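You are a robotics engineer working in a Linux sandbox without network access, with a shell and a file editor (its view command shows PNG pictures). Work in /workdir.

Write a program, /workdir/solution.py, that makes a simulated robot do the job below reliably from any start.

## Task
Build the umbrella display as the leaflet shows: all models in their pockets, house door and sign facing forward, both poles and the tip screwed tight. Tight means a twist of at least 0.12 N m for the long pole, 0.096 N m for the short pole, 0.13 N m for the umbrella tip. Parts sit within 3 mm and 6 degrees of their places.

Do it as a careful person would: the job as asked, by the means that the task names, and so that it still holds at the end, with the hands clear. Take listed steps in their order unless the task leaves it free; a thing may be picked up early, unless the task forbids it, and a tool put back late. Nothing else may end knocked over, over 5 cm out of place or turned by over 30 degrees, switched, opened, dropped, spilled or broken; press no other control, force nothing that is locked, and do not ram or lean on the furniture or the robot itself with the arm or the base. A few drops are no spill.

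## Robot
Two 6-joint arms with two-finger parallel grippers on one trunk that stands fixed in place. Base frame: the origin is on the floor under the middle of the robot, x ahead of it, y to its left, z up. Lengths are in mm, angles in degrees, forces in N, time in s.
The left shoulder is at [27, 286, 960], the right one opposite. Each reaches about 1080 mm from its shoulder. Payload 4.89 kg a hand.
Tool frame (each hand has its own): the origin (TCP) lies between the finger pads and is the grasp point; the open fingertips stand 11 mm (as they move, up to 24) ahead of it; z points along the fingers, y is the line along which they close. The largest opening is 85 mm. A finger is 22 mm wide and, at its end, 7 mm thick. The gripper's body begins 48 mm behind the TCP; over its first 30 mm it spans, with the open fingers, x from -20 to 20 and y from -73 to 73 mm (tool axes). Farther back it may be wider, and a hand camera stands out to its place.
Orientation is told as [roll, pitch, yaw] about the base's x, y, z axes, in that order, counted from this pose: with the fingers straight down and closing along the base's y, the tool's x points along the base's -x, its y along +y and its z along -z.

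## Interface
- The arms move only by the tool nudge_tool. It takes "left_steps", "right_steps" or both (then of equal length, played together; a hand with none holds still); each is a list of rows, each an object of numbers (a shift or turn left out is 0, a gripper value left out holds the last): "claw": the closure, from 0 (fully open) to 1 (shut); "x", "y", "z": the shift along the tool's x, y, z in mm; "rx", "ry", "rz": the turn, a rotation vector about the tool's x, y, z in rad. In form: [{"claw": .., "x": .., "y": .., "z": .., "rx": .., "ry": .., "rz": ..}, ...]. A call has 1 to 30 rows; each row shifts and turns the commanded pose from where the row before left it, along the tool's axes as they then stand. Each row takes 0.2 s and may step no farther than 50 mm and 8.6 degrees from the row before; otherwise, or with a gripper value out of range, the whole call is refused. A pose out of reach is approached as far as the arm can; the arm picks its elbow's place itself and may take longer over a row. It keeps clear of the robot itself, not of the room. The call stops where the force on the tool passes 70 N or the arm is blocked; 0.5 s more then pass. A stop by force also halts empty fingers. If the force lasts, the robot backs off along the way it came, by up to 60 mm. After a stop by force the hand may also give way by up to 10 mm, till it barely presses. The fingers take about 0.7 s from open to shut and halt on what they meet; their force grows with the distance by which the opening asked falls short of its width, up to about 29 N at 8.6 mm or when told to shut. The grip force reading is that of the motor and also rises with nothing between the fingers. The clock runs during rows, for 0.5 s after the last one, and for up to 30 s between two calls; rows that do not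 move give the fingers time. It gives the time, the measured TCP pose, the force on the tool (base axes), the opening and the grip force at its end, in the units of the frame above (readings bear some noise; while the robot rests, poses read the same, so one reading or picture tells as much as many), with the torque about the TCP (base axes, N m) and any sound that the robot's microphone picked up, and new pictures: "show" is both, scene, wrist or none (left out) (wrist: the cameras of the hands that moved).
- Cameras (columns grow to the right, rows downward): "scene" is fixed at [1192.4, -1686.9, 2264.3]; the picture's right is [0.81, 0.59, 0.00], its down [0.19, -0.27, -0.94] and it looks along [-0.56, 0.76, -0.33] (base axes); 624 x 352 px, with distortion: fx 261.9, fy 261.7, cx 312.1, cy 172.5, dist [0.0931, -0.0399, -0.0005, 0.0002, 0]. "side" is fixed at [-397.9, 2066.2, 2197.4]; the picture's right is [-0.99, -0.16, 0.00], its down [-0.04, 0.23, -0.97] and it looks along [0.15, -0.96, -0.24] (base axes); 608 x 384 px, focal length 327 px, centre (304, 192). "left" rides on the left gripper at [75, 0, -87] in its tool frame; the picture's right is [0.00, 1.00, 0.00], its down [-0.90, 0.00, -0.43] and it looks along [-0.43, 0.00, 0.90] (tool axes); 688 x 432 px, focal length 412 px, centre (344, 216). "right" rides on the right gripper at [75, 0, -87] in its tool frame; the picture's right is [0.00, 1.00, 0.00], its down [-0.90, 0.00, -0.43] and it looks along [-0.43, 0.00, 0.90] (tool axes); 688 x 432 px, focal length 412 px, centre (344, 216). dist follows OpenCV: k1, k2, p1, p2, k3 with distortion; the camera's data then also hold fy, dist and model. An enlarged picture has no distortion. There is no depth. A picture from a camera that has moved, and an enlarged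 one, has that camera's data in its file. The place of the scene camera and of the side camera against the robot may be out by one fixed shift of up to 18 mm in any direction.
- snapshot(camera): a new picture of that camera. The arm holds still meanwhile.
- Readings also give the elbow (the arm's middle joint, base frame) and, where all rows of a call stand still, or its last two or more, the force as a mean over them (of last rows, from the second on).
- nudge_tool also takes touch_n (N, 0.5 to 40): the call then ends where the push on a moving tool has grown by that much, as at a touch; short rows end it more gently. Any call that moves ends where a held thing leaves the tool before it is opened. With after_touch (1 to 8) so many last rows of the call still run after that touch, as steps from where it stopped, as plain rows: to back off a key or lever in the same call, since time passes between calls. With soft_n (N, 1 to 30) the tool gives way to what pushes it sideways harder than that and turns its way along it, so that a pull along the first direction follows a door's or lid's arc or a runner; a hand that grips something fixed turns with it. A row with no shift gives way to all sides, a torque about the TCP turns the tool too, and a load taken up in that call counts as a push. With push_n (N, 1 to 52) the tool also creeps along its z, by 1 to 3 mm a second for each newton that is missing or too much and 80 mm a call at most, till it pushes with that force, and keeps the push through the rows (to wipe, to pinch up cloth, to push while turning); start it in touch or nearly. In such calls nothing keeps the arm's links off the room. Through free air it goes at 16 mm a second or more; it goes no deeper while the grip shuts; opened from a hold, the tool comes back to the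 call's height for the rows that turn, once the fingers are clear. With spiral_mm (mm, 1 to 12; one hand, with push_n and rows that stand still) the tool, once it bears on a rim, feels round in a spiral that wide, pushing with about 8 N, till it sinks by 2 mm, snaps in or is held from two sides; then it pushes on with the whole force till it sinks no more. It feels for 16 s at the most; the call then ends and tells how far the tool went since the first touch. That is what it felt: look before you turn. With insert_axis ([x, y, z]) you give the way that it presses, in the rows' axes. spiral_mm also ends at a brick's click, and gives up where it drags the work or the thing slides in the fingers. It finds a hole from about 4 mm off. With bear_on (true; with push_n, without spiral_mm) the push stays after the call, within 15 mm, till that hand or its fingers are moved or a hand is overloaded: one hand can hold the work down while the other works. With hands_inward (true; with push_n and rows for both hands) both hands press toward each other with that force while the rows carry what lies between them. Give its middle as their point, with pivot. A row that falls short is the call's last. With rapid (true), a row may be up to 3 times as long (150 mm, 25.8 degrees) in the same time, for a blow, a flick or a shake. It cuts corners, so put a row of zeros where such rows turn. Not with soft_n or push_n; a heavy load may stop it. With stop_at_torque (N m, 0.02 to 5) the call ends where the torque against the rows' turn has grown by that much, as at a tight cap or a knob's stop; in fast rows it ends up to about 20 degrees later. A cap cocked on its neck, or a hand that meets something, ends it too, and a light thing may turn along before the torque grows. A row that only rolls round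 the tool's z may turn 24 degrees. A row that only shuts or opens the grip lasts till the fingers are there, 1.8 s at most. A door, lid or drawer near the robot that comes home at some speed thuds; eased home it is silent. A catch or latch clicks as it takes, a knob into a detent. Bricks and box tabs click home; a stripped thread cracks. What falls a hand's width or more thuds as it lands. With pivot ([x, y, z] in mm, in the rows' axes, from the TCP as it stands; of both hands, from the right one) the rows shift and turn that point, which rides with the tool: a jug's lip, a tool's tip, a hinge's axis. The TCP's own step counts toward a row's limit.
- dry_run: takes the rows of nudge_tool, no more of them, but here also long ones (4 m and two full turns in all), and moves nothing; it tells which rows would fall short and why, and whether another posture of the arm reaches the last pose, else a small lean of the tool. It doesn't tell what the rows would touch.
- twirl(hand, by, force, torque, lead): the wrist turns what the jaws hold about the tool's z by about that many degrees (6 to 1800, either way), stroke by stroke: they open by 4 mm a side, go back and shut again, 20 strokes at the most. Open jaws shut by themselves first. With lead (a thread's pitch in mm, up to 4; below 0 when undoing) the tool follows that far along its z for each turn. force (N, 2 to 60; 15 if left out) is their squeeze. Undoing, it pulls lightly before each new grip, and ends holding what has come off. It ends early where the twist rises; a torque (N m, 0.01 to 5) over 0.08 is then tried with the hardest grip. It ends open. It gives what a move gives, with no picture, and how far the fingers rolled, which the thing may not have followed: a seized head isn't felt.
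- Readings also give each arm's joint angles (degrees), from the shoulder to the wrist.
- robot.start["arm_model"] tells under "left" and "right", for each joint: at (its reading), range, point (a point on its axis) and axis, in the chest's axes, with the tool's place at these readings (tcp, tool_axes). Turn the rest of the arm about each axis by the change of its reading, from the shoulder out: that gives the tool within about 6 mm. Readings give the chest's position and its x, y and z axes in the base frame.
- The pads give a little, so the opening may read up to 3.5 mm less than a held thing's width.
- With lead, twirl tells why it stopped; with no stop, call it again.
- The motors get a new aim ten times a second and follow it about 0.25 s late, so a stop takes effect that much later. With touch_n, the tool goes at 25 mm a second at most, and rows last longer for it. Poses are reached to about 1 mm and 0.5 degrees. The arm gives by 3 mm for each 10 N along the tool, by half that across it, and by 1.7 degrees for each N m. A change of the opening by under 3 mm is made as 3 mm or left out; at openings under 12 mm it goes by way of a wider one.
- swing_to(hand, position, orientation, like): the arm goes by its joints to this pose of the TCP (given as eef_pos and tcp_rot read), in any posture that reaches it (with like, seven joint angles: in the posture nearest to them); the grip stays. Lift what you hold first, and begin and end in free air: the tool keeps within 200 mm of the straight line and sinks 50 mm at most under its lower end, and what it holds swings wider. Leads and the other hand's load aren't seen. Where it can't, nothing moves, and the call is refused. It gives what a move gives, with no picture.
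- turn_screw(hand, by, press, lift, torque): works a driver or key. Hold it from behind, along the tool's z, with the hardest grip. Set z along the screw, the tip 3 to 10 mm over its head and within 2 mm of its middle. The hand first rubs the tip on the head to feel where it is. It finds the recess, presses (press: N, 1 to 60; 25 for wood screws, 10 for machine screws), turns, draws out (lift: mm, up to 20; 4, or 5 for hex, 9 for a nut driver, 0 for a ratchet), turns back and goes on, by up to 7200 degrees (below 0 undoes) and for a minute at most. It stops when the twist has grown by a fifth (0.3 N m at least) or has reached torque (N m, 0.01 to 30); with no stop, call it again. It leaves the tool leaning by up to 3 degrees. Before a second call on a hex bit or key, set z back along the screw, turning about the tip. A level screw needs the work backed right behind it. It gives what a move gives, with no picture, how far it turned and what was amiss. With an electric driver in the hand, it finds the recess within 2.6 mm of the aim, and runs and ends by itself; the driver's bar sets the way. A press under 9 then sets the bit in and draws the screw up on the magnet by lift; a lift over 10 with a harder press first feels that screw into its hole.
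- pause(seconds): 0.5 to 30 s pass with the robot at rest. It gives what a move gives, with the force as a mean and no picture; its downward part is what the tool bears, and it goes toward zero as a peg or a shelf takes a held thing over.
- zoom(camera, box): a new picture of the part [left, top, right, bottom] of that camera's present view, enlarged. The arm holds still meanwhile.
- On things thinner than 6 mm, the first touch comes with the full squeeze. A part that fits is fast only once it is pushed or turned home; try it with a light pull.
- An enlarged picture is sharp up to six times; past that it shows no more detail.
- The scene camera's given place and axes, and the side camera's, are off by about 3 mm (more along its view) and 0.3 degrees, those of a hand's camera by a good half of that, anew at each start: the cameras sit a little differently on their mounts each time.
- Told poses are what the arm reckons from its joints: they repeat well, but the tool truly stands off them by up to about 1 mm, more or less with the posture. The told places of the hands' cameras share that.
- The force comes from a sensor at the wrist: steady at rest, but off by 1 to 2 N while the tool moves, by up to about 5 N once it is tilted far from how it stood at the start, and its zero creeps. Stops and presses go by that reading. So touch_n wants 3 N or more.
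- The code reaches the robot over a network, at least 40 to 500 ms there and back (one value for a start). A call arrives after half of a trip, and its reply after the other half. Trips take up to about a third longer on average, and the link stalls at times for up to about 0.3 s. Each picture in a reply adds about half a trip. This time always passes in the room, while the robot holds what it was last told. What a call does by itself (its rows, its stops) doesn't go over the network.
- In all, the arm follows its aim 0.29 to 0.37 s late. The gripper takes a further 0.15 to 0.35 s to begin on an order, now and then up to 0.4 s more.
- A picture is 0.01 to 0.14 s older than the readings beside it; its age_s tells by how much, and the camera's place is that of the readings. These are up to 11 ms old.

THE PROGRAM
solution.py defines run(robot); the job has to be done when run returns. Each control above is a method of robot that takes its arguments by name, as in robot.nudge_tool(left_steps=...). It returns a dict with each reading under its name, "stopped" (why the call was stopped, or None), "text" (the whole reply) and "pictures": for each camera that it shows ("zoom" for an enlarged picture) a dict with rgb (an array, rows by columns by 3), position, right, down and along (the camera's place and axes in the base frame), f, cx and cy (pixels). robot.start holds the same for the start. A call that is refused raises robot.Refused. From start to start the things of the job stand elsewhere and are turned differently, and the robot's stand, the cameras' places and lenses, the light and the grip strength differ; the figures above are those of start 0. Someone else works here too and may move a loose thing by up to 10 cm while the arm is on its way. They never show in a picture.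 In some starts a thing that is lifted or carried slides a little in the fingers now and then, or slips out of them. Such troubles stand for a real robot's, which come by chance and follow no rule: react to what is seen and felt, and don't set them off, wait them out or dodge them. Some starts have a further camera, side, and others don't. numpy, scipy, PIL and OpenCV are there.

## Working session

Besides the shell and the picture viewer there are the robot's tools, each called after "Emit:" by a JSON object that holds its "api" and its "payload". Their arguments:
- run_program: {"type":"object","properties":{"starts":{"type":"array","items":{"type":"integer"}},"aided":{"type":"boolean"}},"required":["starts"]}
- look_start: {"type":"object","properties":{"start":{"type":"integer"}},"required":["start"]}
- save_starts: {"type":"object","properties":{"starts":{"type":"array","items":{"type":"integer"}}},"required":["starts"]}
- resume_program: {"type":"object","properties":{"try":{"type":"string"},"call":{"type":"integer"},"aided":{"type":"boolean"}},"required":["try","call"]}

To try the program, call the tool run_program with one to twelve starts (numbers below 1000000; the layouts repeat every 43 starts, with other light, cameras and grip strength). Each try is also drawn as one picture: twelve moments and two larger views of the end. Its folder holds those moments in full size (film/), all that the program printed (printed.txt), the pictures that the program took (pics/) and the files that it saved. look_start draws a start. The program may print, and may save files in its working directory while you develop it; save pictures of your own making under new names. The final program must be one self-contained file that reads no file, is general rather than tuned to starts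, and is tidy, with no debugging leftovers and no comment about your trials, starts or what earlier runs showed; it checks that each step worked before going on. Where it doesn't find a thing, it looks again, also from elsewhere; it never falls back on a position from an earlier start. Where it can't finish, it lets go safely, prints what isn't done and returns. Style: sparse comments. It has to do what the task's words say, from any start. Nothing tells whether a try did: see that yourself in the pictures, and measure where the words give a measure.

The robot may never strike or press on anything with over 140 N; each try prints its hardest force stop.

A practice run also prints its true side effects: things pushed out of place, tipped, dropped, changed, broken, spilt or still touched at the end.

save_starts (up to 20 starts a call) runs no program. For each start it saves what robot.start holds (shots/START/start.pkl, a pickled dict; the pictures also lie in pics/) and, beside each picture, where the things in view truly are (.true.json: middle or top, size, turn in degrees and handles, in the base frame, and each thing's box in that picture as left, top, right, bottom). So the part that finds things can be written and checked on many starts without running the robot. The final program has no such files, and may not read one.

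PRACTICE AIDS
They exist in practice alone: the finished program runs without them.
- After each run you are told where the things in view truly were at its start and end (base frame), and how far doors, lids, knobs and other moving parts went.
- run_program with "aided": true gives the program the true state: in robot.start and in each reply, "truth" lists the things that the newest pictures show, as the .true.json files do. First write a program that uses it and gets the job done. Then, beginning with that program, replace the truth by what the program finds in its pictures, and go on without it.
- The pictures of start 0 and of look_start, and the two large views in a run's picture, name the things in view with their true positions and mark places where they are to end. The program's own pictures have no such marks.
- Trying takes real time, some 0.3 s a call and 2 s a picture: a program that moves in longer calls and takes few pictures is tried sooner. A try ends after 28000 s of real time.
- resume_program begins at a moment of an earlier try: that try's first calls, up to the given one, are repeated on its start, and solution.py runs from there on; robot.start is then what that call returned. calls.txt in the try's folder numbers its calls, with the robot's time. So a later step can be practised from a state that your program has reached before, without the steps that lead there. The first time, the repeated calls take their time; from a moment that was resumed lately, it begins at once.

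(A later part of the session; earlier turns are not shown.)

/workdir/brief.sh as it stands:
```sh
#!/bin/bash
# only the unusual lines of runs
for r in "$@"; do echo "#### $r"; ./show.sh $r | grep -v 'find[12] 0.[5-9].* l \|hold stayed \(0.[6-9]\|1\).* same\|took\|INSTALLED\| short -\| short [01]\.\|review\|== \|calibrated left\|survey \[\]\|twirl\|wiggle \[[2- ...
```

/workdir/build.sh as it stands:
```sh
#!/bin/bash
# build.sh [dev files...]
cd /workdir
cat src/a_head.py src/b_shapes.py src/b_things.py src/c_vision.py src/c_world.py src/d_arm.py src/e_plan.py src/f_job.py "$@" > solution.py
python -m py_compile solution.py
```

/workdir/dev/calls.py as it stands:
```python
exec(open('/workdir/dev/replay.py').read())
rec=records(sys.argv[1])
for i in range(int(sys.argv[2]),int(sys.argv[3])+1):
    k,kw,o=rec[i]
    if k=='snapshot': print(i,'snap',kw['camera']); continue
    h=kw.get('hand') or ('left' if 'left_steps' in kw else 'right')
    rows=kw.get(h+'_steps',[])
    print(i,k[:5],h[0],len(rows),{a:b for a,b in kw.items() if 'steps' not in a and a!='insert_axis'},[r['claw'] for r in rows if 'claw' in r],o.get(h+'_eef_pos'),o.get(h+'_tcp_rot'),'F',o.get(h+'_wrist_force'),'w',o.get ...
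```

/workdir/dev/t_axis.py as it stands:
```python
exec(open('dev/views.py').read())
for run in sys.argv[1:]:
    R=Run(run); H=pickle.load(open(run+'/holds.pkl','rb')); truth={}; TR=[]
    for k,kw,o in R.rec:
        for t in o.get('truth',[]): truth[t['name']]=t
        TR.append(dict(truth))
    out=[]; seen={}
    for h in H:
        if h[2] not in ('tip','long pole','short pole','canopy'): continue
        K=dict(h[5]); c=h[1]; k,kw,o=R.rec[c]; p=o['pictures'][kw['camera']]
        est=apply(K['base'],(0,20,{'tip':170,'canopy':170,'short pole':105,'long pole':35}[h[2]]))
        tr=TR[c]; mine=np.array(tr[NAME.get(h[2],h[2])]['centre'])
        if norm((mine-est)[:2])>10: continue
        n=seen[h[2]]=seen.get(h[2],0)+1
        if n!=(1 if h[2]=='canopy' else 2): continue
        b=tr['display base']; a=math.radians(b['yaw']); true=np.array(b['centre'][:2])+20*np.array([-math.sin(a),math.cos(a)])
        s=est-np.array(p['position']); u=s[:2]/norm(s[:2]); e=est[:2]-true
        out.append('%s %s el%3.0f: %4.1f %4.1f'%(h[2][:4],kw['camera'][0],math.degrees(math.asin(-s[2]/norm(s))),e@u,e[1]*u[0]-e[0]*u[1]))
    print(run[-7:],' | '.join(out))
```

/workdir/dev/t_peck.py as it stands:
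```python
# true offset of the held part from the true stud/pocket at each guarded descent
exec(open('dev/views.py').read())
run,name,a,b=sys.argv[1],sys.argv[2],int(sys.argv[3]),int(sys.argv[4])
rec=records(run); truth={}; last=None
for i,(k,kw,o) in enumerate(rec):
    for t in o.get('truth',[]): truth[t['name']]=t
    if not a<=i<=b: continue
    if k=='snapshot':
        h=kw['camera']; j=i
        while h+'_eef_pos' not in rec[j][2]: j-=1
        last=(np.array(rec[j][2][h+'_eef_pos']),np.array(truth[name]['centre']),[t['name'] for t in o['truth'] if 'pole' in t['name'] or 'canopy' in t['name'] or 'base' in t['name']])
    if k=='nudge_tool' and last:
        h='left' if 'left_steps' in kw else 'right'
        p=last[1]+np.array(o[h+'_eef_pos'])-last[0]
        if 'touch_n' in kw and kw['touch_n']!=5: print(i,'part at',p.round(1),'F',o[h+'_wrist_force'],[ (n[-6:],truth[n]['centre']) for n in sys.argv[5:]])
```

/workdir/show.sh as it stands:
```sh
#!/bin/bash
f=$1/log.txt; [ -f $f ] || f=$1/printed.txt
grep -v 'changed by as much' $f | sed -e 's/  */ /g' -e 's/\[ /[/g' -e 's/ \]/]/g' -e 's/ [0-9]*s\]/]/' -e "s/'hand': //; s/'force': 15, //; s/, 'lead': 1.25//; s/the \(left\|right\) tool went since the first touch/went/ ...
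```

Emit:
{"api": "run_program", "payload": {"starts": [24,27], "aided": true}}

```text
start 24: the program ran to its end; ended at 306 s after 112 calls; force stops 0; side effects: none; picture: runs/024_start24/film.png
truly, at the start (base frame, mm): display house middle [867.0, -48.0, 763.0], turned 12.0 degrees; display boat middle [603.0, -175.0, 755.0], turned -168.0 degrees; display car middle [601.0, 142.0, 755.0], turned -143.0 degrees; display sign middle [626.0, 408.0, 760.0], turned 19.0 degrees; foot ring middle [664.0, -115.0, 745.0], turned 134.0 degrees; umbrella canopy middle [832.0, 384.0, 768.0], turned 0.0 degrees; long pole middle [751.0, -158.0, 789.0], turned -77.0 degrees; short pole middle [739.0, -107.0, 788.0], turned -77.0 degrees; umbrella tip middle [698.0, -95.0, 749.0], turned -8.0 degrees; display base middle [770.0, 105.0, 759.0], turned -90.0 degrees; pole board middle [739.0, -107.0, 753.0], turned -77.0 degrees; memory stick middle [725.0, 525.0, 773.0], turned -90.0 degrees
truly, at the end (base frame, mm): display house middle [880.0, -61.0, 763.0], turned 12.0 degrees; display boat middle [623.0, -180.0, 755.0], turned -168.0 degrees; display car middle [601.0, 142.0, 755.0], turned -143.0 degrees; display sign middle [626.0, 408.0, 760.0], turned 19.0 degrees; umbrella canopy middle [832.0, 384.0, 768.0], turned 0.0 degrees; long pole middle [751.0, -158.0, 789.0], turned -77.0 degrees; short pole middle [739.0, -107.0, 788.0], turned -77.0 degrees; driving monitor middle [695.0, 580.0, 768.0], turned -90.0 degrees
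Not done: house, boat, sign, car, foot ring, long pole, short pole, canopy, tip

start 27: the program ran to its end; ended at 330 s after 116 calls; force stops 0; side effects: none; picture: runs/024_start27/film.png
truly, at the start (base frame, mm): display house middle [680.0, -148.0, 763.0], turned 93.0 degrees; display boat middle [570.0, -128.0, 755.0], turned -62.0 degrees; display car middle [522.0, 28.0, 755.0], turned -40.0 degrees; display sign middle [568.0, 369.0, 760.0], turned 141.0 degrees; foot ring middle [572.0, 256.0, 745.0], turned 47.0 degrees; umbrella canopy middle [796.0, 309.0, 768.0], turned -75.0 degrees; long pole middle [764.0, -223.0, 789.0], turned -90.0 degrees; short pole middle [764.0, -171.0, 788.0], turned -90.0 degrees; umbrella tip middle [799.0, -133.0, 751.0], turned 33.0 degrees; display base middle [720.0, 55.0, 759.0], turned -90.0 degrees; pole board middle [764.0, -171.0, 753.0], turned -90.0 degrees; memory stick middle [675.0, 475.0, 773.0], turned -90.0 degrees; antenna middle [745.0, 475.0, 778.0], turned -90.0 degrees; driving monitor middle [645.0, 530.0, 768.0], turned -90.0 degrees; plug-in holder middle [710.0, 508.0, 750.0], turned -90.0 degrees; driving monitor middle [710.0, 530.0, 768.0], turned -90.0 degrees
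truly, at the end (base frame, mm): display house middle [675.0, -130.0, 763.0], turned 93.0 degrees; display boat middle [580.0, -143.0, 755.0], turned -62.0 degrees; display car middle [522.0, 28.0, 755.0], turned -40.0 degrees; display sign middle [568.0, 369.0, 760.0], turned 141.0 degrees; umbrella canopy middle [796.0, 309.0, 768.0], turned -75.0 degrees; long pole middle [764.0, -223.0, 789.0], turned -90.0 degrees; short pole middle [763.0, -171.0, 788.0], turned -90.0 degrees; umbrella tip middle [824.0, -150.0, 749.0], turned 56.0 degrees; driving monitor middle [645.0, 530.0, 768.0], turned -90.0 degrees
Not done: house, boat, sign, car, foot ring, long pole, short pole, canopy, tip
```

```bash
cd /workdir && grep -h 'DRAGGED\|stopped\|Stopped' runs/024_start*/log.txt | cut -c1-170
```

```text
[ 45] DRAGGED tip asked [-10.    17.32] went [-5.89  4.38 -2.22] axis [0.09 0.99 0.06] turn 25
[ 60] DRAGGED tip asked [-10.    17.32] went [-4.44  2.81 -0.06] axis [ 0.21  0.92 -0.33] turn 9
[ 76] DRAGGED foot ring asked [-10.   -17.32] went [-64.65  31.19  -0.42] axis [-0.  0.  1.] turn 0
[ 91] DRAGGED boat asked [19.32 -5.18] went [19.41 -5.14 -0.11] axis [-0.  0.  1.] turn 0
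[110] DRAGGED house asked [ 14.14 -14.14] went [ 14.79 -12.3    1.27] axis [ 0.01 -0.01  1.  ] turn 1
[ 48] DRAGGED tip asked [20.  0.] went [15.43 -3.78 -1.74] axis [-0.84  0.52  0.16] turn 5
[ 67] DRAGGED tip asked [ 10.   -17.32] went [ 10.19 -15.16  -1.49] axis [-0.81  0.58  0.09] turn 5
[ 83] DRAGGED foot ring asked [19.32 -5.18] went [  0.37 -91.79  -0.62] axis [-0.    0.03  1.  ] turn 1
[ 98] DRAGGED boat asked [ 10.   -17.32] went [  9.99 -15.92  -0.25] axis [-0. -0.  1.] turn 0
[114] DRAGGED house asked [-5.18 19.32] went [-4.85 18.65  0.41] axis [0.   0.01 1.  ] turn 0
```

```bash
cd /workdir && ./show.sh runs/024_start24 | sed -n '/^\[ *6[0-9]\]/,/^\[ *77\]/p' | cut -c1-150 | head -12; python dev/calls.py runs/024_start24 65 73 | cut -c1-150; python dev/calls.py runs/024_start27 72 80 | cut -c1-150
```

```text
[60] find2 0.81 l [681.7 -101.1 753.3] off [233.6 -154.7 110.6 0.] err [-0.1 -0.1 0.] yaw 0 tilt 69/109
[60] DRAGGED tip asked [-10. 17.32] went [-4.44 2.81 -0.06] axis [0.21 0.92 -0.33] turn 9
[62] find1 0.91 l [663.8 -114.7 740.4] off [254.1 -19.5 0.3 0.] err [-0.2 0.4 0.4] yaw 0 tilt 0/0
[64] find2 0.92 l [663.8 -114.5 740.8] off [253.9 -19.2 0.3 0.] err [-0.2 0.5 0.8] yaw 0 tilt 0/0
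[64] DRAG foot ring
[72] find1 0.86 l [598.5 -83.4 740.7] off [269.1 -19.3 0.3 0.] err [-1.5 0.6 0.7] yaw 0 tilt 0/0
[74] find1 0.91 l [599.1 -83.3 740.3] off [268.6 -19.8 0.2 0.] err [-0.9 0.8 0.3] yaw 0 tilt 0/0
[76] find2 0.91 l [599.1 -83.3 740.4] off [268.6 -19.7 0.3 0.] err [-0.8 0.7 0.4] yaw 0 tilt 0/0
[76] DRAGGED foot ring asked [-10. -17.32] went [-64.65 31.19 -0.42] axis [-0. 0. 1.] turn 0
[78] find1 0.79 l [603.1 -174.5 740.5] off [303.8 -14.4 0.1 78.] err [0.1 0.5 1.] yaw 0 tilt 0/0
[80] find2 0.74 l [603.1 -174.5 740.8] off [303.9 -14.2 0.2 78.] err [0. 0.5 1.3] yaw 0 tilt 0/0
[80] DRAG boat
65 nudge l 28 {} [] [663.7, -114.2, 818.6] [0.2, 0.1, -119.8] F [-0.5, -0.1, 0.3] w 85.3  
66 nudge l 1 {} [1.0] [663.6, -114.1, 818.5] [-0.1, 0.0, -119.8] F [0.0, 0.1, 0.2] w 0.0  
67 nudge l 11 {'touch_n': 5} [] [663.7, -113.8, 781.5] [-0.1, 0.0, -119.8] F [0.1, 0.4, 0.1] w 0.0  
68 nudge l 11 {'touch_n': 4} [] [663.6, -113.9, 769.9] [-0.1, 0.0, -119.8] F [-0.1, 0.5, 0.2] w 0.0  
69 nudge l 6 {} [] [663.9, -113.9, 814.9] [-0.1, 0.0, -119.8] F [-0.2, 0.0, -0.7] w 0.0  
70 nudge l 11 {} [] [683.9, -106.5, 832.8] [-0.1, -0.2, -161.3] F [0.2, 0.1, 0.0] w 0.0  
71 nudge l 1 {} [0.0] [683.9, -106.6, 832.8] [-0.1, -0.2, -161.3] F [0.1, 0.2, 0.0] w 85.3  
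72 snap left
73 nudge l 14 {} [] [603.2, -61.3, 832.1] [0.0, -0.3, -103.0] F [-0.2, 0.0, -0.4] w 85.3  
72 nudge l 12 {} [] [572.9, 256.0, 820.3] [-0.1, 0.0, -14.9] F [-0.1, 0.1, 0.4] w 85.2  
73 nudge l 1 {} [1.0] [572.9, 256.0, 820.4] [-0.1, 0.0, -15.1] F [0.2, -0.3, 0.5] w 0.0  
74 nudge l 11 {'touch_n': 5} [] [573.3, 256.0, 780.9] [-0.1, 0.0, -15.1] F [0.3, 0.4, 0.6] w 0.0  
75 nudge l 12 {'touch_n': 4} [] [573.5, 255.7, 769.4] [-0.1, 0.0, -15.1] F [0.1, 0.1, 0.5] w 0.0  
76 nudge l 6 {} [] [573.1, 255.9, 814.7] [-0.1, 0.0, -15.1] F [0.0, 0.1, -0.3] w 0.0  
77 nudge l 7 {} [] [552.2, 262.1, 833.4] [-0.1, -0.2, -17.8] F [-0.4, 0.3, 0.4] w 0.0  
78 nudge l 1 {} [0.0] [552.3, 262.0, 833.5] [-0.1, -0.2, -17.8] F [0.0, 0.5, 0.4] w 85.2  
79 snap left
80 nudge l 11 {} [] [552.4, 155.5, 832.5] [0.1, -0.3, 18.0] F [0.0, 0.2, 0.6] w 85.2  
```

```bash
cd /workdir && ./build.sh dev/debug.py
```

```text
(no output)
```

Emit:
{"api": "run_program", "payload": {"starts": [29,30,31,43,44,45,46,47,48,49,50,51], "aided": true}}

```text
start 29: the program ran to its end; ended at 1311 s after 413 calls; force stops 0; side effects: none; picture: runs/025_start29/film.png
truly, at the start (base frame, mm): display house middle [589.0, 83.0, 763.0], turned 51.0 degrees; display boat middle [617.0, -136.0, 755.0], turned 160.0 degrees; display car middle [715.0, -70.0, 755.0], turned -43.0 degrees; display sign middle [640.0, 192.0, 760.0], turned 86.0 degrees; foot ring middle [589.0, 159.0, 745.0], turned -110.0 degrees; umbrella canopy middle [745.0, 384.0, 768.0], turned -16.0 degrees; long pole middle [829.0, -168.0, 789.0], turned -90.0 degrees; short pole middle [829.0, -116.0, 788.0], turned -90.0 degrees; umbrella tip middle [602.0, -44.0, 749.0], turned -176.0 degrees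; display base middle [770.0, 105.0, 759.0], turned -90.0 degrees; pole board middle [829.0, -116.0, 753.0], turned -90.0 degrees; memory stick middle [725.0, 525.0, 773.0], turned -90.0 degrees
truly, at the end (base frame, mm): display house middle [802.0, 159.0, 777.0], turned -90.0 degrees; display boat middle [804.0, 53.0, 769.0], turned -90.0 degrees; display car middle [745.0, 105.0, 769.0], turned -90.0 degrees; display sign middle [701.0, 105.0, 774.0], turned -90.0 degrees; foot ring middle [791.0, 105.0, 765.0], turned 108.0 degrees; umbrella canopy middle [791.0, 105.0, 880.0], turned -90.0 degrees; umbrella tip middle [790.0, 105.0, 923.0], turned -168.0 degrees; driving monitor middle [695.0, 580.0, 768.0], turned -90.0 degrees
The display is built.

start 30: the program ran to its end; ended at 1137 s after 430 calls; force stops 0; side effects: none; picture: runs/025_start30/film.png
truly, at the start (base frame, mm): display house middle [914.0, 169.0, 763.0], turned -147.0 degrees; display boat middle [715.0, -14.0, 755.0], turned -96.0 degrees; display car middle [736.0, -71.0, 755.0], turned -7.0 degrees; display sign middle [625.0, 370.0, 760.0], turned -113.0 degrees; foot ring middle [612.0, 218.0, 745.0], turned -145.0 degrees; umbrella canopy middle [815.0, 390.0, 768.0], turned 27.0 degrees; long pole middle [832.0, -133.0, 789.0], turned -91.0 degrees; short pole middle [833.0, -81.0, 788.0], turned -91.0 degrees; umbrella tip middle [562.0, 35.0, 749.0], turned -71.0 degrees; display base middle [770.0, 155.0, 759.0], turned -90.0 degrees; pole board middle [833.0, -81.0, 753.0], turned -91.0 degrees
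truly, at the end (base frame, mm): display house middle [802.0, 209.0, 777.0], turned -90.0 degrees; display boat middle [804.0, 104.0, 769.0], turned -90.0 degrees; display car middle [744.0, 155.0, 769.0], turned -90.0 degrees; display sign middle [701.0, 155.0, 774.0], turned -90.0 degrees; foot ring middle [789.0, 156.0, 765.0], turned -128.0 degrees; umbrella canopy middle [789.0, 156.0, 879.0], turned -87.0 degrees; umbrella tip middle [790.0, 156.0, 923.0], turned 160.0 degrees; driving monitor middle [695.0, 630.0, 768.0], turned -90.0 degrees
The display is built.

start 31: the program ran to its end; ended at 1165 s after 417 calls; force stops 0; side effects: none; picture: runs/025_start31/film.png
truly, at the start (base frame, mm): display house middle [562.0, 152.0, 763.0], turned 28.0 degrees; display boat middle [631.0, -62.0, 755.0], turned 60.0 degrees; display car middle [545.0, -132.0, 755.0], turned 55.0 degrees; display sign middle [578.0, 376.0, 760.0], turned 107.0 degrees; foot ring middle [588.0, 239.0, 745.0], turned -100.0 degrees; umbrella canopy middle [774.0, 402.0, 768.0], turned -143.0 degrees; long pole middle [776.0, -124.0, 789.0], turned -115.0 degrees; short pole middle [798.0, -77.0, 788.0], turned -115.0 degrees; display base middle [720.0, 155.0, 759.0], turned -90.0 degrees; pole board middle [798.0, -77.0, 753.0], turned -115.0 degrees; memory stick middle [675.0, 575.0, 773.0], turned -90.0 degrees; antenna middle [745.0, 575.0, 778.0], turned -90.0 degrees; plug-in holder middle [710.0, 608.0, 750.0], turned -90.0 degrees; leaflet middle [1036.0, 221.0, 873.0], turned -96.0 degrees; driving monitor middle [710.0, 630.0, 768.0], turned -90.0 degrees; driving monitor middle [645.0, 630.0, 768.0], turned -90.0 degrees
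truly, at the end (base frame, mm): display house middle [752.0, 209.0, 777.0], turned -90.0 degrees; display boat middle [754.0, 103.0, 769.0], turned -90.0 degrees; display car middle [694.0, 155.0, 769.0], turned -90.0 degrees; display sign middle [651.0, 155.0, 774.0], turned -90.0 degrees; foot ring middle [740.0, 155.0, 765.0], turned -141.0 degrees; umbrella canopy middle [740.0, 155.0, 880.0], turned 91.0 degrees; umbrella tip middle [740.0, 155.0, 923.0], turned 171.0 degrees; driving monitor middle [645.0, 630.0, 768.0], turned -90.0 degrees
The display is built.

start 43: the program ran to its end; ended at 1178 s after 396 calls; force stops 0; side effects: none; picture: runs/025_start43/film.png
truly, at the start (base frame, mm): display house middle [889.0, -80.0, 763.0], turned -31.0 degrees; display boat middle [614.0, -132.0, 755.0], turned -130.0 degrees; display car middle [618.0, 133.0, 755.0], turned 160.0 degrees; display sign middle [587.0, 315.0, 760.0], turned -137.0 degrees; foot ring middle [638.0, -65.0, 745.0], turned -6.0 degrees; umbrella canopy middle [798.0, 382.0, 768.0], turned -161.0 degrees; long pole middle [763.0, -153.0, 789.0], turned -106.0 degrees; short pole middle [777.0, -102.0, 788.0], turned -106.0 degrees; umbrella tip middle [787.0, -215.0, 755.0], turned 27.0 degrees; display base middle [770.0, 105.0, 759.0], turned -90.0 degrees; memory stick middle [725.0, 525.0, 773.0], turned -90.0 degrees; pole board middle [777.0, -102.0, 753.0], turned -106.0 degrees
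truly, at the end (base frame, mm): display house middle [802.0, 159.0, 777.0], turned -90.0 degrees; display boat middle [804.0, 53.0, 769.0], turned -90.0 degrees; display car middle [744.0, 105.0, 769.0], turned -90.0 degrees; display sign middle [701.0, 105.0, 774.0], turned -90.0 degrees; foot ring middle [790.0, 105.0, 765.0], turned 24.0 degrees; umbrella canopy middle [790.0, 105.0, 880.0], turned 89.0 degrees; umbrella tip middle [790.0, 105.0, 923.0], turned 61.0 degrees; driving monitor middle [695.0, 580.0, 768.0], turned -90.0 degrees
The display is built.

start 44: the program ran to its end; ended at 1231 s after 444 calls; force stops 0; side effects: none; picture: runs/025_start44/film.png
truly, at the start (base frame, mm): display house middle [609.0, 105.0, 763.0], turned 81.0 degrees; display boat middle [590.0, -33.0, 755.0], turned -162.0 degrees; display car middle [686.0, -97.0, 755.0], turned 104.0 degrees; display sign middle [581.0, 419.0, 760.0], turned 118.0 degrees; foot ring middle [607.0, 196.0, 745.0], turned -34.0 degrees; umbrella canopy middle [776.0, 376.0, 768.0], turned -97.0 degrees; long pole middle [865.0, -107.0, 789.0], turned -92.0 degrees; short pole middle [867.0, -55.0, 788.0], turned -92.0 degrees; umbrella tip middle [710.0, 27.0, 749.0], turned 19.0 degrees; display base middle [770.0, 155.0, 759.0], turned -90.0 degrees; pole board middle [867.0, -55.0, 753.0], turned -92.0 degrees; memory stick middle [725.0, 575.0, 773.0], turned -90.0 degrees; antenna middle [795.0, 575.0, 778.0], turned -90.0 degrees; driving monitor middle [695.0, 630.0, 768.0], turned -90.0 degrees; plug-in holder middle [760.0, 608.0, 750.0], turned -90.0 degrees; driving monitor middle [760.0, 630.0, 768.0], turned -90.0 degrees
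truly, at the end (base frame, mm): display house middle [802.0, 208.0, 777.0], turned -90.0 degrees; display boat middle [803.0, 103.0, 769.0], turned -90.0 degrees; display car middle [744.0, 155.0, 769.0], turned -90.0 degrees; display sign middle [701.0, 155.0, 774.0], turned -90.0 degrees; foot ring middle [790.0, 155.0, 765.0], turned -74.0 degrees; umbrella canopy middle [790.0, 155.0, 879.0], turned -93.0 degrees; long pole middle [790.0, 155.0, 809.0], turned -60.0 degrees; short pole middle [790.0, 155.0, 879.0], turned -30.0 degrees; umbrella tip middle [790.0, 155.0, 923.0], turned 175.0 degrees; driving monitor middle [695.0, 630.0, 768.0], turned -90.0 degrees
The display is built.

start 45: the program ran to its end; ended at 1150 s after 395 calls; force stops 0; side effects: none; picture: runs/025_start45/film.png
truly, at the start (base frame, mm): display house middle [439.0, -112.0, 763.0], turned -123.0 degrees; display car middle [609.0, 102.0, 755.0], turned -124.0 degrees; display sign middle [667.0, 169.0, 760.0], turned 114.0 degrees; foot ring middle [780.0, 277.0, 745.0], turned 155.0 degrees; umbrella canopy middle [890.0, 93.0, 768.0], turned -123.0 degrees; short pole middle [621.0, -260.0, 788.0], turned -119.0 degrees; leaflet middle [845.0, -300.0, 873.0], turned -139.0 degrees; pole board middle [621.0, -260.0, 753.0], turned -119.0 degrees; display base middle [689.0, -46.0, 759.0], turned -135.0 degrees; memory stick middle [955.0, 283.0, 773.0], turned -135.0 degrees; antenna middle [1004.0, 234.0, 778.0], turned -135.0 degrees; driving monitor middle [972.0, 343.0, 768.0], turned -135.0 degrees; plug-in holder middle [1003.0, 282.0, 750.0], turned -135.0 degrees; driving monitor middle [1018.0, 297.0, 768.0], turned -135.0 degrees
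truly, at the end (base frame, mm): display house middle [751.0, -30.0, 777.0], turned -135.0 degrees; display car middle [671.0, -27.0, 769.0], turned -135.0 degrees; display sign middle [641.0, 3.0, 774.0], turned -135.0 degrees; umbrella canopy middle [703.0, -60.0, 880.0], turned -132.0 degrees; umbrella tip middle [704.0, -60.0, 923.0], turned 143.0 degrees
The display is built.

start 46: the program ran to its end; ended at 1194 s after 462 calls; force stops 0; side effects: none; picture: runs/025_start46/film.png
truly, at the start (base frame, mm): display house middle [798.0, -251.0, 763.0], turned -93.0 degrees; display boat middle [508.0, -139.0, 755.0], turned -145.0 degrees; display car middle [467.0, -22.0, 755.0], turned -18.0 degrees; display sign middle [466.0, 159.0, 760.0], turned -93.0 degrees; foot ring middle [615.0, 204.0, 745.0], turned 172.0 degrees; umbrella canopy middle [620.0, 336.0, 768.0], turned 179.0 degrees; long pole middle [627.0, -199.0, 789.0], turned -102.0 degrees; short pole middle [638.0, -148.0, 788.0], turned -102.0 degrees; display base middle [620.0, 55.0, 759.0], turned -90.0 degrees; pole board middle [638.0, -148.0, 753.0], turned -102.0 degrees; memory stick middle [575.0, 475.0, 773.0], turned -90.0 degrees; antenna middle [645.0, 475.0, 778.0], turned -90.0 degrees; driving monitor middle [545.0, 530.0, 768.0], turned -90.0 degrees; plug-in holder middle [610.0, 508.0, 750.0], turned -90.0 degrees; driving monitor middle [610.0, 530.0, 768.0], turned -90.0 degrees; leaflet middle [878.0, 71.0, 873.0], turned -86.0 degrees
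truly, at the end (base frame, mm): display house middle [652.0, 109.0, 777.0], turned -90.0 degrees; display boat middle [654.0, 3.0, 769.0], turned -91.0 degrees; display car middle [595.0, 55.0, 769.0], turned -90.0 degrees; display sign middle [552.0, 55.0, 774.0], turned -90.0 degrees; umbrella canopy middle [640.0, 55.0, 880.0], turned 90.0 degrees; umbrella tip middle [640.0, 55.0, 923.0], turned 155.0 degrees; driving monitor middle [545.0, 530.0, 768.0], turned -90.0 degrees; driving monitor middle [610.0, 530.0, 768.0], turned -90.0 degrees; plug-in holder middle [610.0, 508.0, 750.0], turned -90.0 degrees; driving monitor middle [675.0, 530.0, 768.0], turned -90.0 degrees
The display is built.

start 47: the program ran to its end; ended at 1197 s after 418 calls; force stops 0; side effects: none; picture: runs/025_start47/film.png
truly, at the start (base frame, mm): display house middle [853.0, -20.0, 763.0], turned -100.0 degrees; display boat middle [662.0, -37.0, 755.0], turned -19.0 degrees; display car middle [577.0, -69.0, 755.0], turned 93.0 degrees; display sign middle [563.0, 248.0, 760.0], turned -118.0 degrees; foot ring middle [669.0, 424.0, 745.0], turned 114.0 degrees; umbrella canopy middle [794.0, 372.0, 768.0], turned 95.0 degrees; long pole middle [790.0, -112.0, 789.0], turned -90.0 degrees; short pole middle [790.0, -60.0, 788.0], turned -90.0 degrees; umbrella tip middle [889.0, -73.0, 755.0], turned 17.0 degrees; display base middle [720.0, 155.0, 759.0], turned -90.0 degrees; pole board middle [790.0, -60.0, 753.0], turned -90.0 degrees; memory stick middle [675.0, 575.0, 773.0], turned -90.0 degrees; antenna middle [745.0, 575.0, 778.0], turned -90.0 degrees
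truly, at the end (base frame, mm): display house middle [752.0, 209.0, 777.0], turned -90.0 degrees; display boat middle [754.0, 103.0, 769.0], turned -90.0 degrees; display car middle [694.0, 155.0, 769.0], turned -90.0 degrees; display sign middle [651.0, 155.0, 774.0], turned -90.0 degrees; foot ring middle [740.0, 156.0, 765.0], turned 73.0 degrees; umbrella canopy middle [740.0, 155.0, 880.0], turned 86.0 degrees; umbrella tip middle [740.0, 155.0, 923.0], turned -2.0 degrees; driving monitor middle [645.0, 630.0, 768.0], turned -90.0 degrees
The display is built.

start 48: the program ran to its end; ended at 1673 s after 700 calls; force stops 0; side effects: none; picture: runs/025_start48/film.png
truly, at the start (base frame, mm): display house middle [590.0, 33.0, 763.0], turned -29.0 degrees; display boat middle [690.0, -74.0, 755.0], turned 129.0 degrees; display car middle [613.0, -65.0, 755.0], turned 72.0 degrees; display sign middle [678.0, 341.0, 760.0], turned 27.0 degrees; foot ring middle [627.0, 220.0, 745.0], turned 132.0 degrees; umbrella canopy middle [838.0, 337.0, 768.0], turned -177.0 degrees; long pole middle [894.0, -158.0, 789.0], turned -61.0 degrees; short pole middle [868.0, -113.0, 788.0], turned -61.0 degrees; umbrella tip middle [588.0, 114.0, 749.0], turned -152.0 degrees; memory stick middle [725.0, 525.0, 773.0], turned -90.0 degrees; antenna middle [795.0, 525.0, 778.0], turned -90.0 degrees; driving monitor middle [695.0, 580.0, 768.0], turned -90.0 degrees; driving monitor middle [760.0, 580.0, 768.0], turned -90.0 degrees; plug-in holder middle [760.0, 558.0, 750.0], turned -90.0 degrees; driving monitor middle [825.0, 580.0, 768.0], turned -90.0 degrees; display base middle [770.0, 105.0, 759.0], turned -90.0 degrees
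truly, at the end (base frame, mm): display house middle [802.0, 159.0, 777.0], turned -90.0 degrees; display boat middle [804.0, 53.0, 769.0], turned -90.0 degrees; display car middle [745.0, 105.0, 769.0], turned -90.0 degrees; display sign middle [701.0, 105.0, 774.0], turned -90.0 degrees; foot ring middle [790.0, 106.0, 765.0], turned 91.0 degrees; umbrella canopy middle [790.0, 105.0, 879.0], turned 90.0 degrees; long pole middle [790.0, 105.0, 809.0], turned -55.0 degrees; short pole middle [790.0, 105.0, 879.0], turned -67.0 degrees; umbrella tip middle [790.0, 105.0, 923.0], turned 19.0 degrees; driving monitor middle [695.0, 580.0, 768.0], turned -90.0 degrees
The display is built.

start 49: the program ran to its end; ended at 1278 s after 450 calls; force stops 0; side effects: none; picture: runs/025_start49/film.png
truly, at the start (base frame, mm): display house middle [614.0, 243.0, 763.0], turned 170.0 degrees; display boat middle [581.0, 119.0, 755.0], turned 15.0 degrees; display car middle [674.0, 29.0, 755.0], turned 130.0 degrees; display sign middle [647.0, 509.0, 760.0], turned 150.0 degrees; foot ring middle [669.0, 374.0, 745.0], turned 27.0 degrees; umbrella canopy middle [845.0, 447.0, 768.0], turned -84.0 degrees; long pole middle [821.0, -58.0, 789.0], turned -111.0 degrees; short pole middle [840.0, -10.0, 788.0], turned -111.0 degrees; umbrella tip middle [895.0, 231.0, 749.0], turned 121.0 degrees; memory stick middle [725.0, 625.0, 773.0], turned -90.0 degrees; driving monitor middle [695.0, 680.0, 768.0], turned -90.0 degrees; antenna middle [795.0, 625.0, 778.0], turned -90.0 degrees; driving monitor middle [760.0, 680.0, 768.0], turned -90.0 degrees; plug-in holder middle [760.0, 658.0, 750.0], turned -90.0 degrees; pole board middle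 [840.0, -10.0, 753.0], turned -111.0 degrees; driving monitor middle [825.0, 680.0, 768.0], turned -90.0 degrees
truly, at the end (base frame, mm): display house middle [802.0, 259.0, 777.0], turned -90.0 degrees; display boat middle [805.0, 153.0, 769.0], turned -90.0 degrees; display car middle [744.0, 205.0, 769.0], turned -90.0 degrees; display sign middle [701.0, 205.0, 774.0], turned -90.0 degrees; umbrella canopy middle [790.0, 205.0, 880.0], turned -89.0 degrees; umbrella tip middle [790.0, 205.0, 923.0], turned 128.0 degrees; driving monitor middle [695.0, 680.0, 768.0], turned -90.0 degrees
The display is built.

start 50: the program ran to its end; ended at 1178 s after 452 calls; force stops 0; side effects: none; picture: runs/025_start50/film.png
truly, at the start (base frame, mm): display house middle [595.0, -4.0, 763.0], turned 41.0 degrees; display boat middle [605.0, -138.0, 755.0], turned -146.0 degrees; display car middle [728.0, -72.0, 755.0], turned 113.0 degrees; display sign middle [586.0, 127.0, 760.0], turned 105.0 degrees; foot ring middle [930.0, 186.0, 745.0], turned -43.0 degrees; umbrella canopy middle [771.0, 348.0, 768.0], turned -168.0 degrees; long pole middle [905.0, -174.0, 789.0], turned -60.0 degrees; short pole middle [879.0, -129.0, 788.0], turned -60.0 degrees; umbrella tip middle [791.0, -135.0, 749.0], turned 167.0 degrees; display base middle [770.0, 105.0, 759.0], turned -90.0 degrees; memory stick middle [725.0, 525.0, 773.0], turned -90.0 degrees
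truly, at the end (base frame, mm): display house middle [802.0, 159.0, 777.0], turned -90.0 degrees; display boat middle [804.0, 53.0, 769.0], turned -90.0 degrees; display car middle [744.0, 105.0, 769.0], turned -90.0 degrees; display sign middle [701.0, 105.0, 774.0], turned -90.0 degrees; foot ring middle [790.0, 105.0, 765.0], turned -83.0 degrees; umbrella canopy middle [790.0, 105.0, 879.0], turned 91.0 degrees; umbrella tip middle [790.0, 105.0, 923.0], turned 97.0 degrees; driving monitor middle [695.0, 580.0, 768.0], turned -90.0 degrees
The display is built.

start 51: the program ran to its end; ended at 1357 s after 441 calls; force stops 0; side effects: none; picture: runs/025_start51/film.png
truly, at the start (base frame, mm): display house middle [717.0, -182.0, 763.0], turned 131.0 degrees; display boat middle [900.0, 71.0, 755.0], turned 17.0 degrees; display car middle [691.0, -74.0, 755.0], turned 171.0 degrees; display sign middle [647.0, 321.0, 760.0], turned -119.0 degrees; foot ring middle [587.0, 10.0, 745.0], turned 53.0 degrees; umbrella canopy middle [844.0, 367.0, 768.0], turned -89.0 degrees; long pole middle [841.0, -169.0, 789.0], turned -86.0 degrees; short pole middle [837.0, -117.0, 788.0], turned -86.0 degrees; pole board middle [837.0, -117.0, 753.0], turned -86.0 degrees; display base middle [770.0, 105.0, 759.0], turned -90.0 degrees
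truly, at the end (base frame, mm): display house middle [802.0, 160.0, 777.0], turned -90.0 degrees; display boat middle [804.0, 53.0, 769.0], turned -90.0 degrees; display car middle [745.0, 105.0, 769.0], turned -90.0 degrees; display sign middle [702.0, 105.0, 774.0], turned -90.0 degrees; umbrella canopy middle [791.0, 106.0, 880.0], turned -90.0 degrees; umbrella tip middle [790.0, 105.0, 923.0], turned -171.0 degrees; driving monitor middle [695.0, 580.0, 768.0], turned -90.0 degrees
The display is built.
```

```bash
cd /workdir && ./brief.sh runs/025_start48 | grep -v 'find[12] 0.[6-9].* r \|calibrated right\|wiggle' | cut -c1-140 | head -90
```

```text
#### runs/025_start48
[105] hold stayed 0.59 same -0.4 q 0.83 est-true [-0. -0.5 -1.4] tilt 0/0 off [1.7 1. 25.4]
[108] hold stayed 0.45 same -0.1 q 0.87 est-true [-0. -0.3 -1.] tilt 0/0 off [-0.6 0.2 11.8]
 short 3.1 [0.5 -0.9 0.6]
[207] plan long pole left cost 2.0 grip None 16 open 31 lean 30/30 goal [790.75 102.8 774.87]
 short 4.9 [0. 0.5 0.7]
 short 4.9 [0.5 -0.1 1.6]
 short 4.6 [-0.2 0.1 0.2]
 short 3.5 [0.3 0.2 0.5]
 short 4.2 [-0.3 -0.2 1.6]
 short 4.1 [-0.6 0.5 1.1]
 short 4.2 [0. 0.2 0.8]
 short 4.2 [-0.8 -1.1 1.4]
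 short 4.1 [1. -0.3 1.3]
 short 4.0 [1. 0.5 0.9]
 short 4.1 [0.1 0.4 1.]
 short 4.0 [1. -0.3 0.]
short pole: the short pole does not go in
[504] {'spiral_mm': 2} [('went', [-1.4, -0.4, -0.2])] [789.7, 104.8, 921.3]
[509] hold stayed 0.21 [1.1, 0.1, 7.3, 0.5] q 0.75 est-true [-0.1 0.6 -1.] tilt 1/0 off [1. -1. 0.7]
[521] plan tip left cost 7.6 grip None 17.6 open 32.6 lean 15/75 goal [789.92 105.59 913.18]
 short 3.3 [-0.6 0.5 0.9]
[550] hold stayed 0.35 [0.0, 3.6, 0.0, 1.3] q 0.47 est-true [-0. 0.4 -1.2] tilt 4/5 off [1.1 0.4 16.9]
 short 4.0 [0. -0.1 1.9]
 short 4.4 [-0.2 -0.1 1.2]
 short 4.1 [-0.1 -0.2 1.5]
 short 4.2 [0.2 0.8 0.8]
 short 3.9 [-0.1 -0.4 1.8]
 short 4.3 [-0.2 -0.1 1.1]
[618] hold stayed 0.17 [0.1, 3.1, -0.0, 3.4] q 0.61 est-true [-0.5 0.2 -1.1] tilt 3/3 off [0.4 3.9 12.4]
 short 4.0 [0.8 0.2 1.3]
 short 4.1 [0.1 -0.1 0.5]
tip: the tip does not go in
[636] stopped: stopped in row 24 (left hand): the held thing left the tool; the commanded pose is now the measured one [583.8, 48.0, 877.0] 
[636] sound thud
tip: stopped in row 24 (left hand): the held thing left the tool; the commanded pose is now the measured one
[642] plan tip left cost 10.2 grip None 17.6 open 32.6 lean 45/66 goal [788.14 105.67 913.3]
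```

```bash
cd /workdir && for r in runs/025_start*; do [ $r = runs/025_start48 ] || ./brief.sh $r; done | grep -v 'find[12] 0.[6-9].* r \|calibrated right\|wiggle\|hold stayed\|plan .* cost [0-7]\.' | cut -c1-120 | awk '/^ short/{printf "%s ", $2; next} {print}'; python dev/t_axis.py runs/025_start* | awk -F'|' '{print substr($1,1,8), $4}'
```

```text
#### runs/025_start29
canopy: the canopy has moved
5.4 #### runs/025_start30
3.4 3.5 #### runs/025_start31
27.3 27.3 27.3 27.2 27.7 27.7 #### runs/025_start43
3.2 #### runs/025_start44
2.4 [167] find1 0.49 l [744.6 153.5 753.8] off [0.6 -1.4 0.2 0.8] err [0.6 -0.5 0.8] yaw 1 tilt 0/0
canopy: the canopy has moved
#### runs/025_start45
2.6 [63] find1 0.48 l [750.3 -29.7 755.3] off [0.4 -0.5 0.2 1.1] err [-0.7 0.3 2.3] yaw -1 tilt 0/0
#### runs/025_start46
foot ring: the foot ring has moved
3.7 3.8 #### runs/025_start47
2.8 [171] find1 0.48 l [693.6 155.5 755.6] off [0.6 -0.1 0.1 0.6] err [-0.4 0.6 2.6] yaw -1 tilt 0/0
#### runs/025_start49
boat: the boat has moved
3.0 [360] plan tip left cost 11.9 grip 2 30 open 45 lean 15/15 goal [598.49 104.98 748.8]
#### runs/025_start50
11.4 10.0 [196] find1 0.34 l [790.5 103.6 760.4] off [0.7 -0.4 0.2 0.] err [0.5 -1.4 0.4] yaw 0 tilt 0/0
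4.0 3.4 3.3 3.1 #### runs/025_start51
2.9 2.4 car: the car has moved
[176] find2 0.48 l [586.6 10.3 740.3] off [224.3 -20.4 0.4 0.] err [-0.4 0.3 0.3] yaw 0 tilt 0/0
[176] find1 0.12 l [586.6 10.3 740.3] off [224.3 -20.4 0.4 0.] err [-0.4 0.3 0.3] yaw 0 tilt 0/0
4.0 start29   tip l el 81: -0.6 -0.4
start30   tip l el -9: -2.0 -1.0
start31   tip l el  4: -1.2 -0.0
start43   tip l el 48:  0.2  0.5
start44   tip l el  6: -1.3 -0.6
start45   tip l el-10: -1.0  0.2
start46   tip l el -9: -2.2  0.6
start47   tip l el 49:  0.0 -0.6
start48   tip l el -9: -2.3  0.2
start49   tip l el 20:  0.6 -0.4
start50   tip l el -9: -1.8 -0.5
start51   tip r el 48:  2.5 -0.3
```

```bash
cd /workdir && ./show.sh runs/025_start48 | sed -n '/== short pole/,/does not go in/p' | cut -c1-130 | head -40; python dev/t_peck.py runs/025_start48 'short pole' 290 410 'long pole' | cut -c1-110; ./show.sh runs/025_start48 | sed -n '/== tip/,/does not go in/p' | cut -c1-130 | head -22;  python dev/t_peck.py runs/025_start48 'umbrella tip' 535 630 'umbrella canopy' | cut -c1-110
```

```text
[292] == short pole
[294] find1 0.94 l [868. -112.4 750.4] off [231.6 -90.5 0.3 0.] err [0.1 0.6 0.9] yaw 0 tilt 0/0
[297] find2 0.92 l [868.1 -112.5 750.2] off [231.7 -90.6 0.3 0.] err [0.2 0.4 0.7] yaw 0 tilt 0/0
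[297] plan short pole left cost 0.6 grip None 16 open 31 lean 15/15 goal [789.92 105.85 845.47]
[310] took short pole width 15.9
[312] hold stayed 0.83 same 0.2 q 0.82 est-true [-0.1 0.1 -1.4] tilt 0/0 off [0.4 1.1 30.3]
[315] hold stayed 0.78 same -0.6 q 0.90 est-true [0.2 0.4 -0.8] tilt 0/0 off [-0.1 0. 15.6]
 short 3.5 [0.3 0.2 0.5]
 wiggle [-0.6 3.6]
[327] hold stayed 0.80 same 0.4 q 0.90 est-true [0.2 0.2 -1.] tilt 0/0 off [1.1 0.8 15.9]
 short 4.2 [-0.3 -0.2 1.6]
 wiggle [0.7 0.]
[335] hold stayed 0.71 same -0.0 q 0.91 est-true [0.3 0.5 -1.1] tilt 0/0 off [-0.1 -1. 16.]
 short 4.1 [-0.6 0.5 1.1]
 wiggle [0.4 0.2]
[346] hold stayed 0.77 same 0.1 q 0.83 est-true [0.1 0.5 -0.8] tilt 0/0 off [-2. 0. 15.7]
 short 4.2 [0. 0.2 0.8]
 wiggle [-0.1 0.9]
[355] hold stayed 0.74 same 0.1 q 0.81 est-true [0. -0. -1.] tilt 0/0 off [1.5 -1.3 15.9]
 short 4.2 [-0.8 -1.1 1.4]
 wiggle [0.5 -0.1]
[367] hold stayed 0.72 same -0.3 q 0.87 est-true [0.7 0.3 -0.8] tilt 0/0 off [0.9 3.7 15.5]
 short 4.1 [1. -0.3 1.3]
 wiggle [0.4 0.7]
[377] hold stayed 0.67 same 0.1 q 0.92 est-true [0.6 -0.2 -0.6] tilt 0/0 off [-1.7 -2.5 16.4]
 short 4.0 [1. 0.5 0.9]
 wiggle [-0.8 0.8]
[389] hold stayed 0.67 same -0.2 q 0.66 est-true [0.1 -0.3 -0.9] tilt 0/0 off [1.5 4.5 15.6]
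 short 4.1 [0.1 0.4 1.]
 wiggle [-1. 1.1]
[398] hold stayed 0.63 same 0.0 q 0.76 est-true [-0.3 -0.6 -1.] tilt 0/0 off [-2.3 -3.7 15.8]
 short 4.0 [1. -0.3 0.]
 wiggle [0. 0.8]
short pole: the short pole does not go in
[475] == short pole
[475] INSTALLED short pole cpu 126
[475] == canopy
[477] find1 0.84 l [838.1 336.9 740.] off [236.9 -111.2 0.2 87.2] err [-0. -0.1 1.] yaw 0 tilt 0/0
[479] find2 0.88 l [837.6 337.1 741.] off [236.7 -110.4 0.4 87.1] err [-0.3 0. 2.] yaw 0 tilt 0/0
[479] plan canopy left cost 0.3 grip None 26 open 41 lean 0/0 goal [789.92 105.5 851.86]
302 part at [ 869.1 -113.7  743.6] F [0.5, -0.1, -0.3] [('g pole', [790.0, 105.0, 809.0])]
321 part at [790.2 103.9 886.8] F [1.0, -0.5, -0.1] [('g pole', [790.0, 105.0, 809.0])]
329 part at [792.6 104.4 887.3] F [0.8, -0.7, 0.7] [('g pole', [790.0, 105.0, 809.0])]
340 part at [788.6 105.4 887.1] F [1.0, -0.5, 0.4] [('g pole', [790.0, 105.0, 809.0])]
349 part at [791.3 106.3 887.5] F [1.0, -0.3, 0.3] [('g pole', [790.0, 105.0, 809.0])]
361 part at [789.3 103.1 887.3] F [0.9, -0.8, 0.7] [('g pole', [790.0, 105.0, 809.0])]
371 part at [793.8 103.6 887.6] F [1.3, -0.5, 0.3] [('g pole', [790.0, 105.0, 809.0])]
383 part at [787.5 105.4 887.6] F [2.1, -0.2, 0.0] [('g pole', [790.0, 105.0, 809.0])]
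392 part at [795.2 102.6 887.5] F [0.9, -0.5, 0.2] [('g pole', [790.0, 105.0, 809.0])]
402 part at [786.  106.9 887.2] F [2.5, -0.7, -0.6] [('g pole', [790.0, 105.0, 809.0])]
[517] == tip
[519] find1 0.74 l [594.1 128.6 748.6] off [197.5 -159.1 89.9 0.] err [0.9 0.5 -0.3] yaw 0 tilt 90/90
[521] find2 0.69 l [593.2 128.1 749.8] off [198.3 -158. 89.5 0.] err [-0. 0.1 0.9] yaw 0 tilt 90/90
[521] plan tip left cost 7.6 grip None 17.6 open 32.6 lean 15/75 goal [789.92 105.59 913.18]
[535] took tip width 18.0
[538] hold stayed 0.82 same 1.2 q 0.31 est-true [0.2 1.1 -1.1] tilt 0/0 off [-0.7 0.1 30.9]
[541] hold stayed 0.64 same -0.2 q 0.32 est-true [0.9 0.5 -1.2] tilt 0/1 off [-0.1 2. 16.]
 short 3.3 [-0.6 0.5 0.9]
 wiggle [-0.1 -0.3]
[550] hold stayed 0.35 [0.0, 3.6, 0.0, 1.3] q 0.47 est-true [-0. 0.4 -1.2] tilt 4/5 off [1.1 0.4 16.9]
 short 4.0 [0. -0.1 1.9]
 wiggle [0.9 0.]
[563] hold stayed 0.89 same 0.1 q 0.46 est-true [-0. 0.5 -1.4] tilt 0/1 off [-0.8 -1.4 16.1]
 short 4.4 [-0.2 -0.1 1.2]
 wiggle [0. 0.7]
[576] hold stayed 0.85 same -0.3 q 0.49 est-true [-0.3 -0.5 -0.9] tilt 0/1 off [-0.9 -0.2 16.2]
 short 4.1 [-0.1 -0.2 1.5]
 wiggle [0.6 0.]
[586] hold stayed 0.83 same 0.4 q 0.47 est-true [0.2 0.1 -1.1] tilt 0/1 off [1.7 -0.2 16.7]
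 short 4.2 [0.2 0.8 0.8]
 wiggle [-0.8 1.4]
[595] hold stayed 0.78 same -0.1 q 0.51 est-true [0.2 0.4 -1.2] tilt 0/1 off [0.4 3.6 15.7]
544 part at [791.2 104.1 932.4] F [4.4, -0.1, -1.6] [('canopy', [790.0, 105.0, 880.0])]
557 part at [792.7 104.3 930.9] F [3.9, -0.5, -0.9] [('canopy', [790.0, 105.0, 880.0])]
570 part at [789.6 105.5 932.3] F [4.5, -0.7, -1.0] [('canopy', [790.0, 105.0, 880.0])]
580 part at [791.3 106.7 931.8] F [4.0, 0.0, -1.6] [('canopy', [790.0, 105.0, 880.0])]
589 part at [791.2 103.9 932.6] F [4.9, -0.4, -1.7] [('canopy', [790.0, 105.0, 880.0])]
599 part at [794.1 104.5 932.3] F [4.2, -0.2, -0.9] [('canopy', [790.0, 105.0, 880.0])]
612 part at [788.4 105.7 932.5] F [4.9, -0.6, -1.4] [('canopy', [790.0, 105.0, 880.0])]
621 part at [796.1 104.6 930.7] F [4.9, -0.2, -2.1] [('canopy', [790.0, 105.0, 880.0])]
630 part at [787.3 105.9 932.3] F [4.2, -0.8, -2.6] [('canopy', [790.0, 105.0, 880.0])]
```

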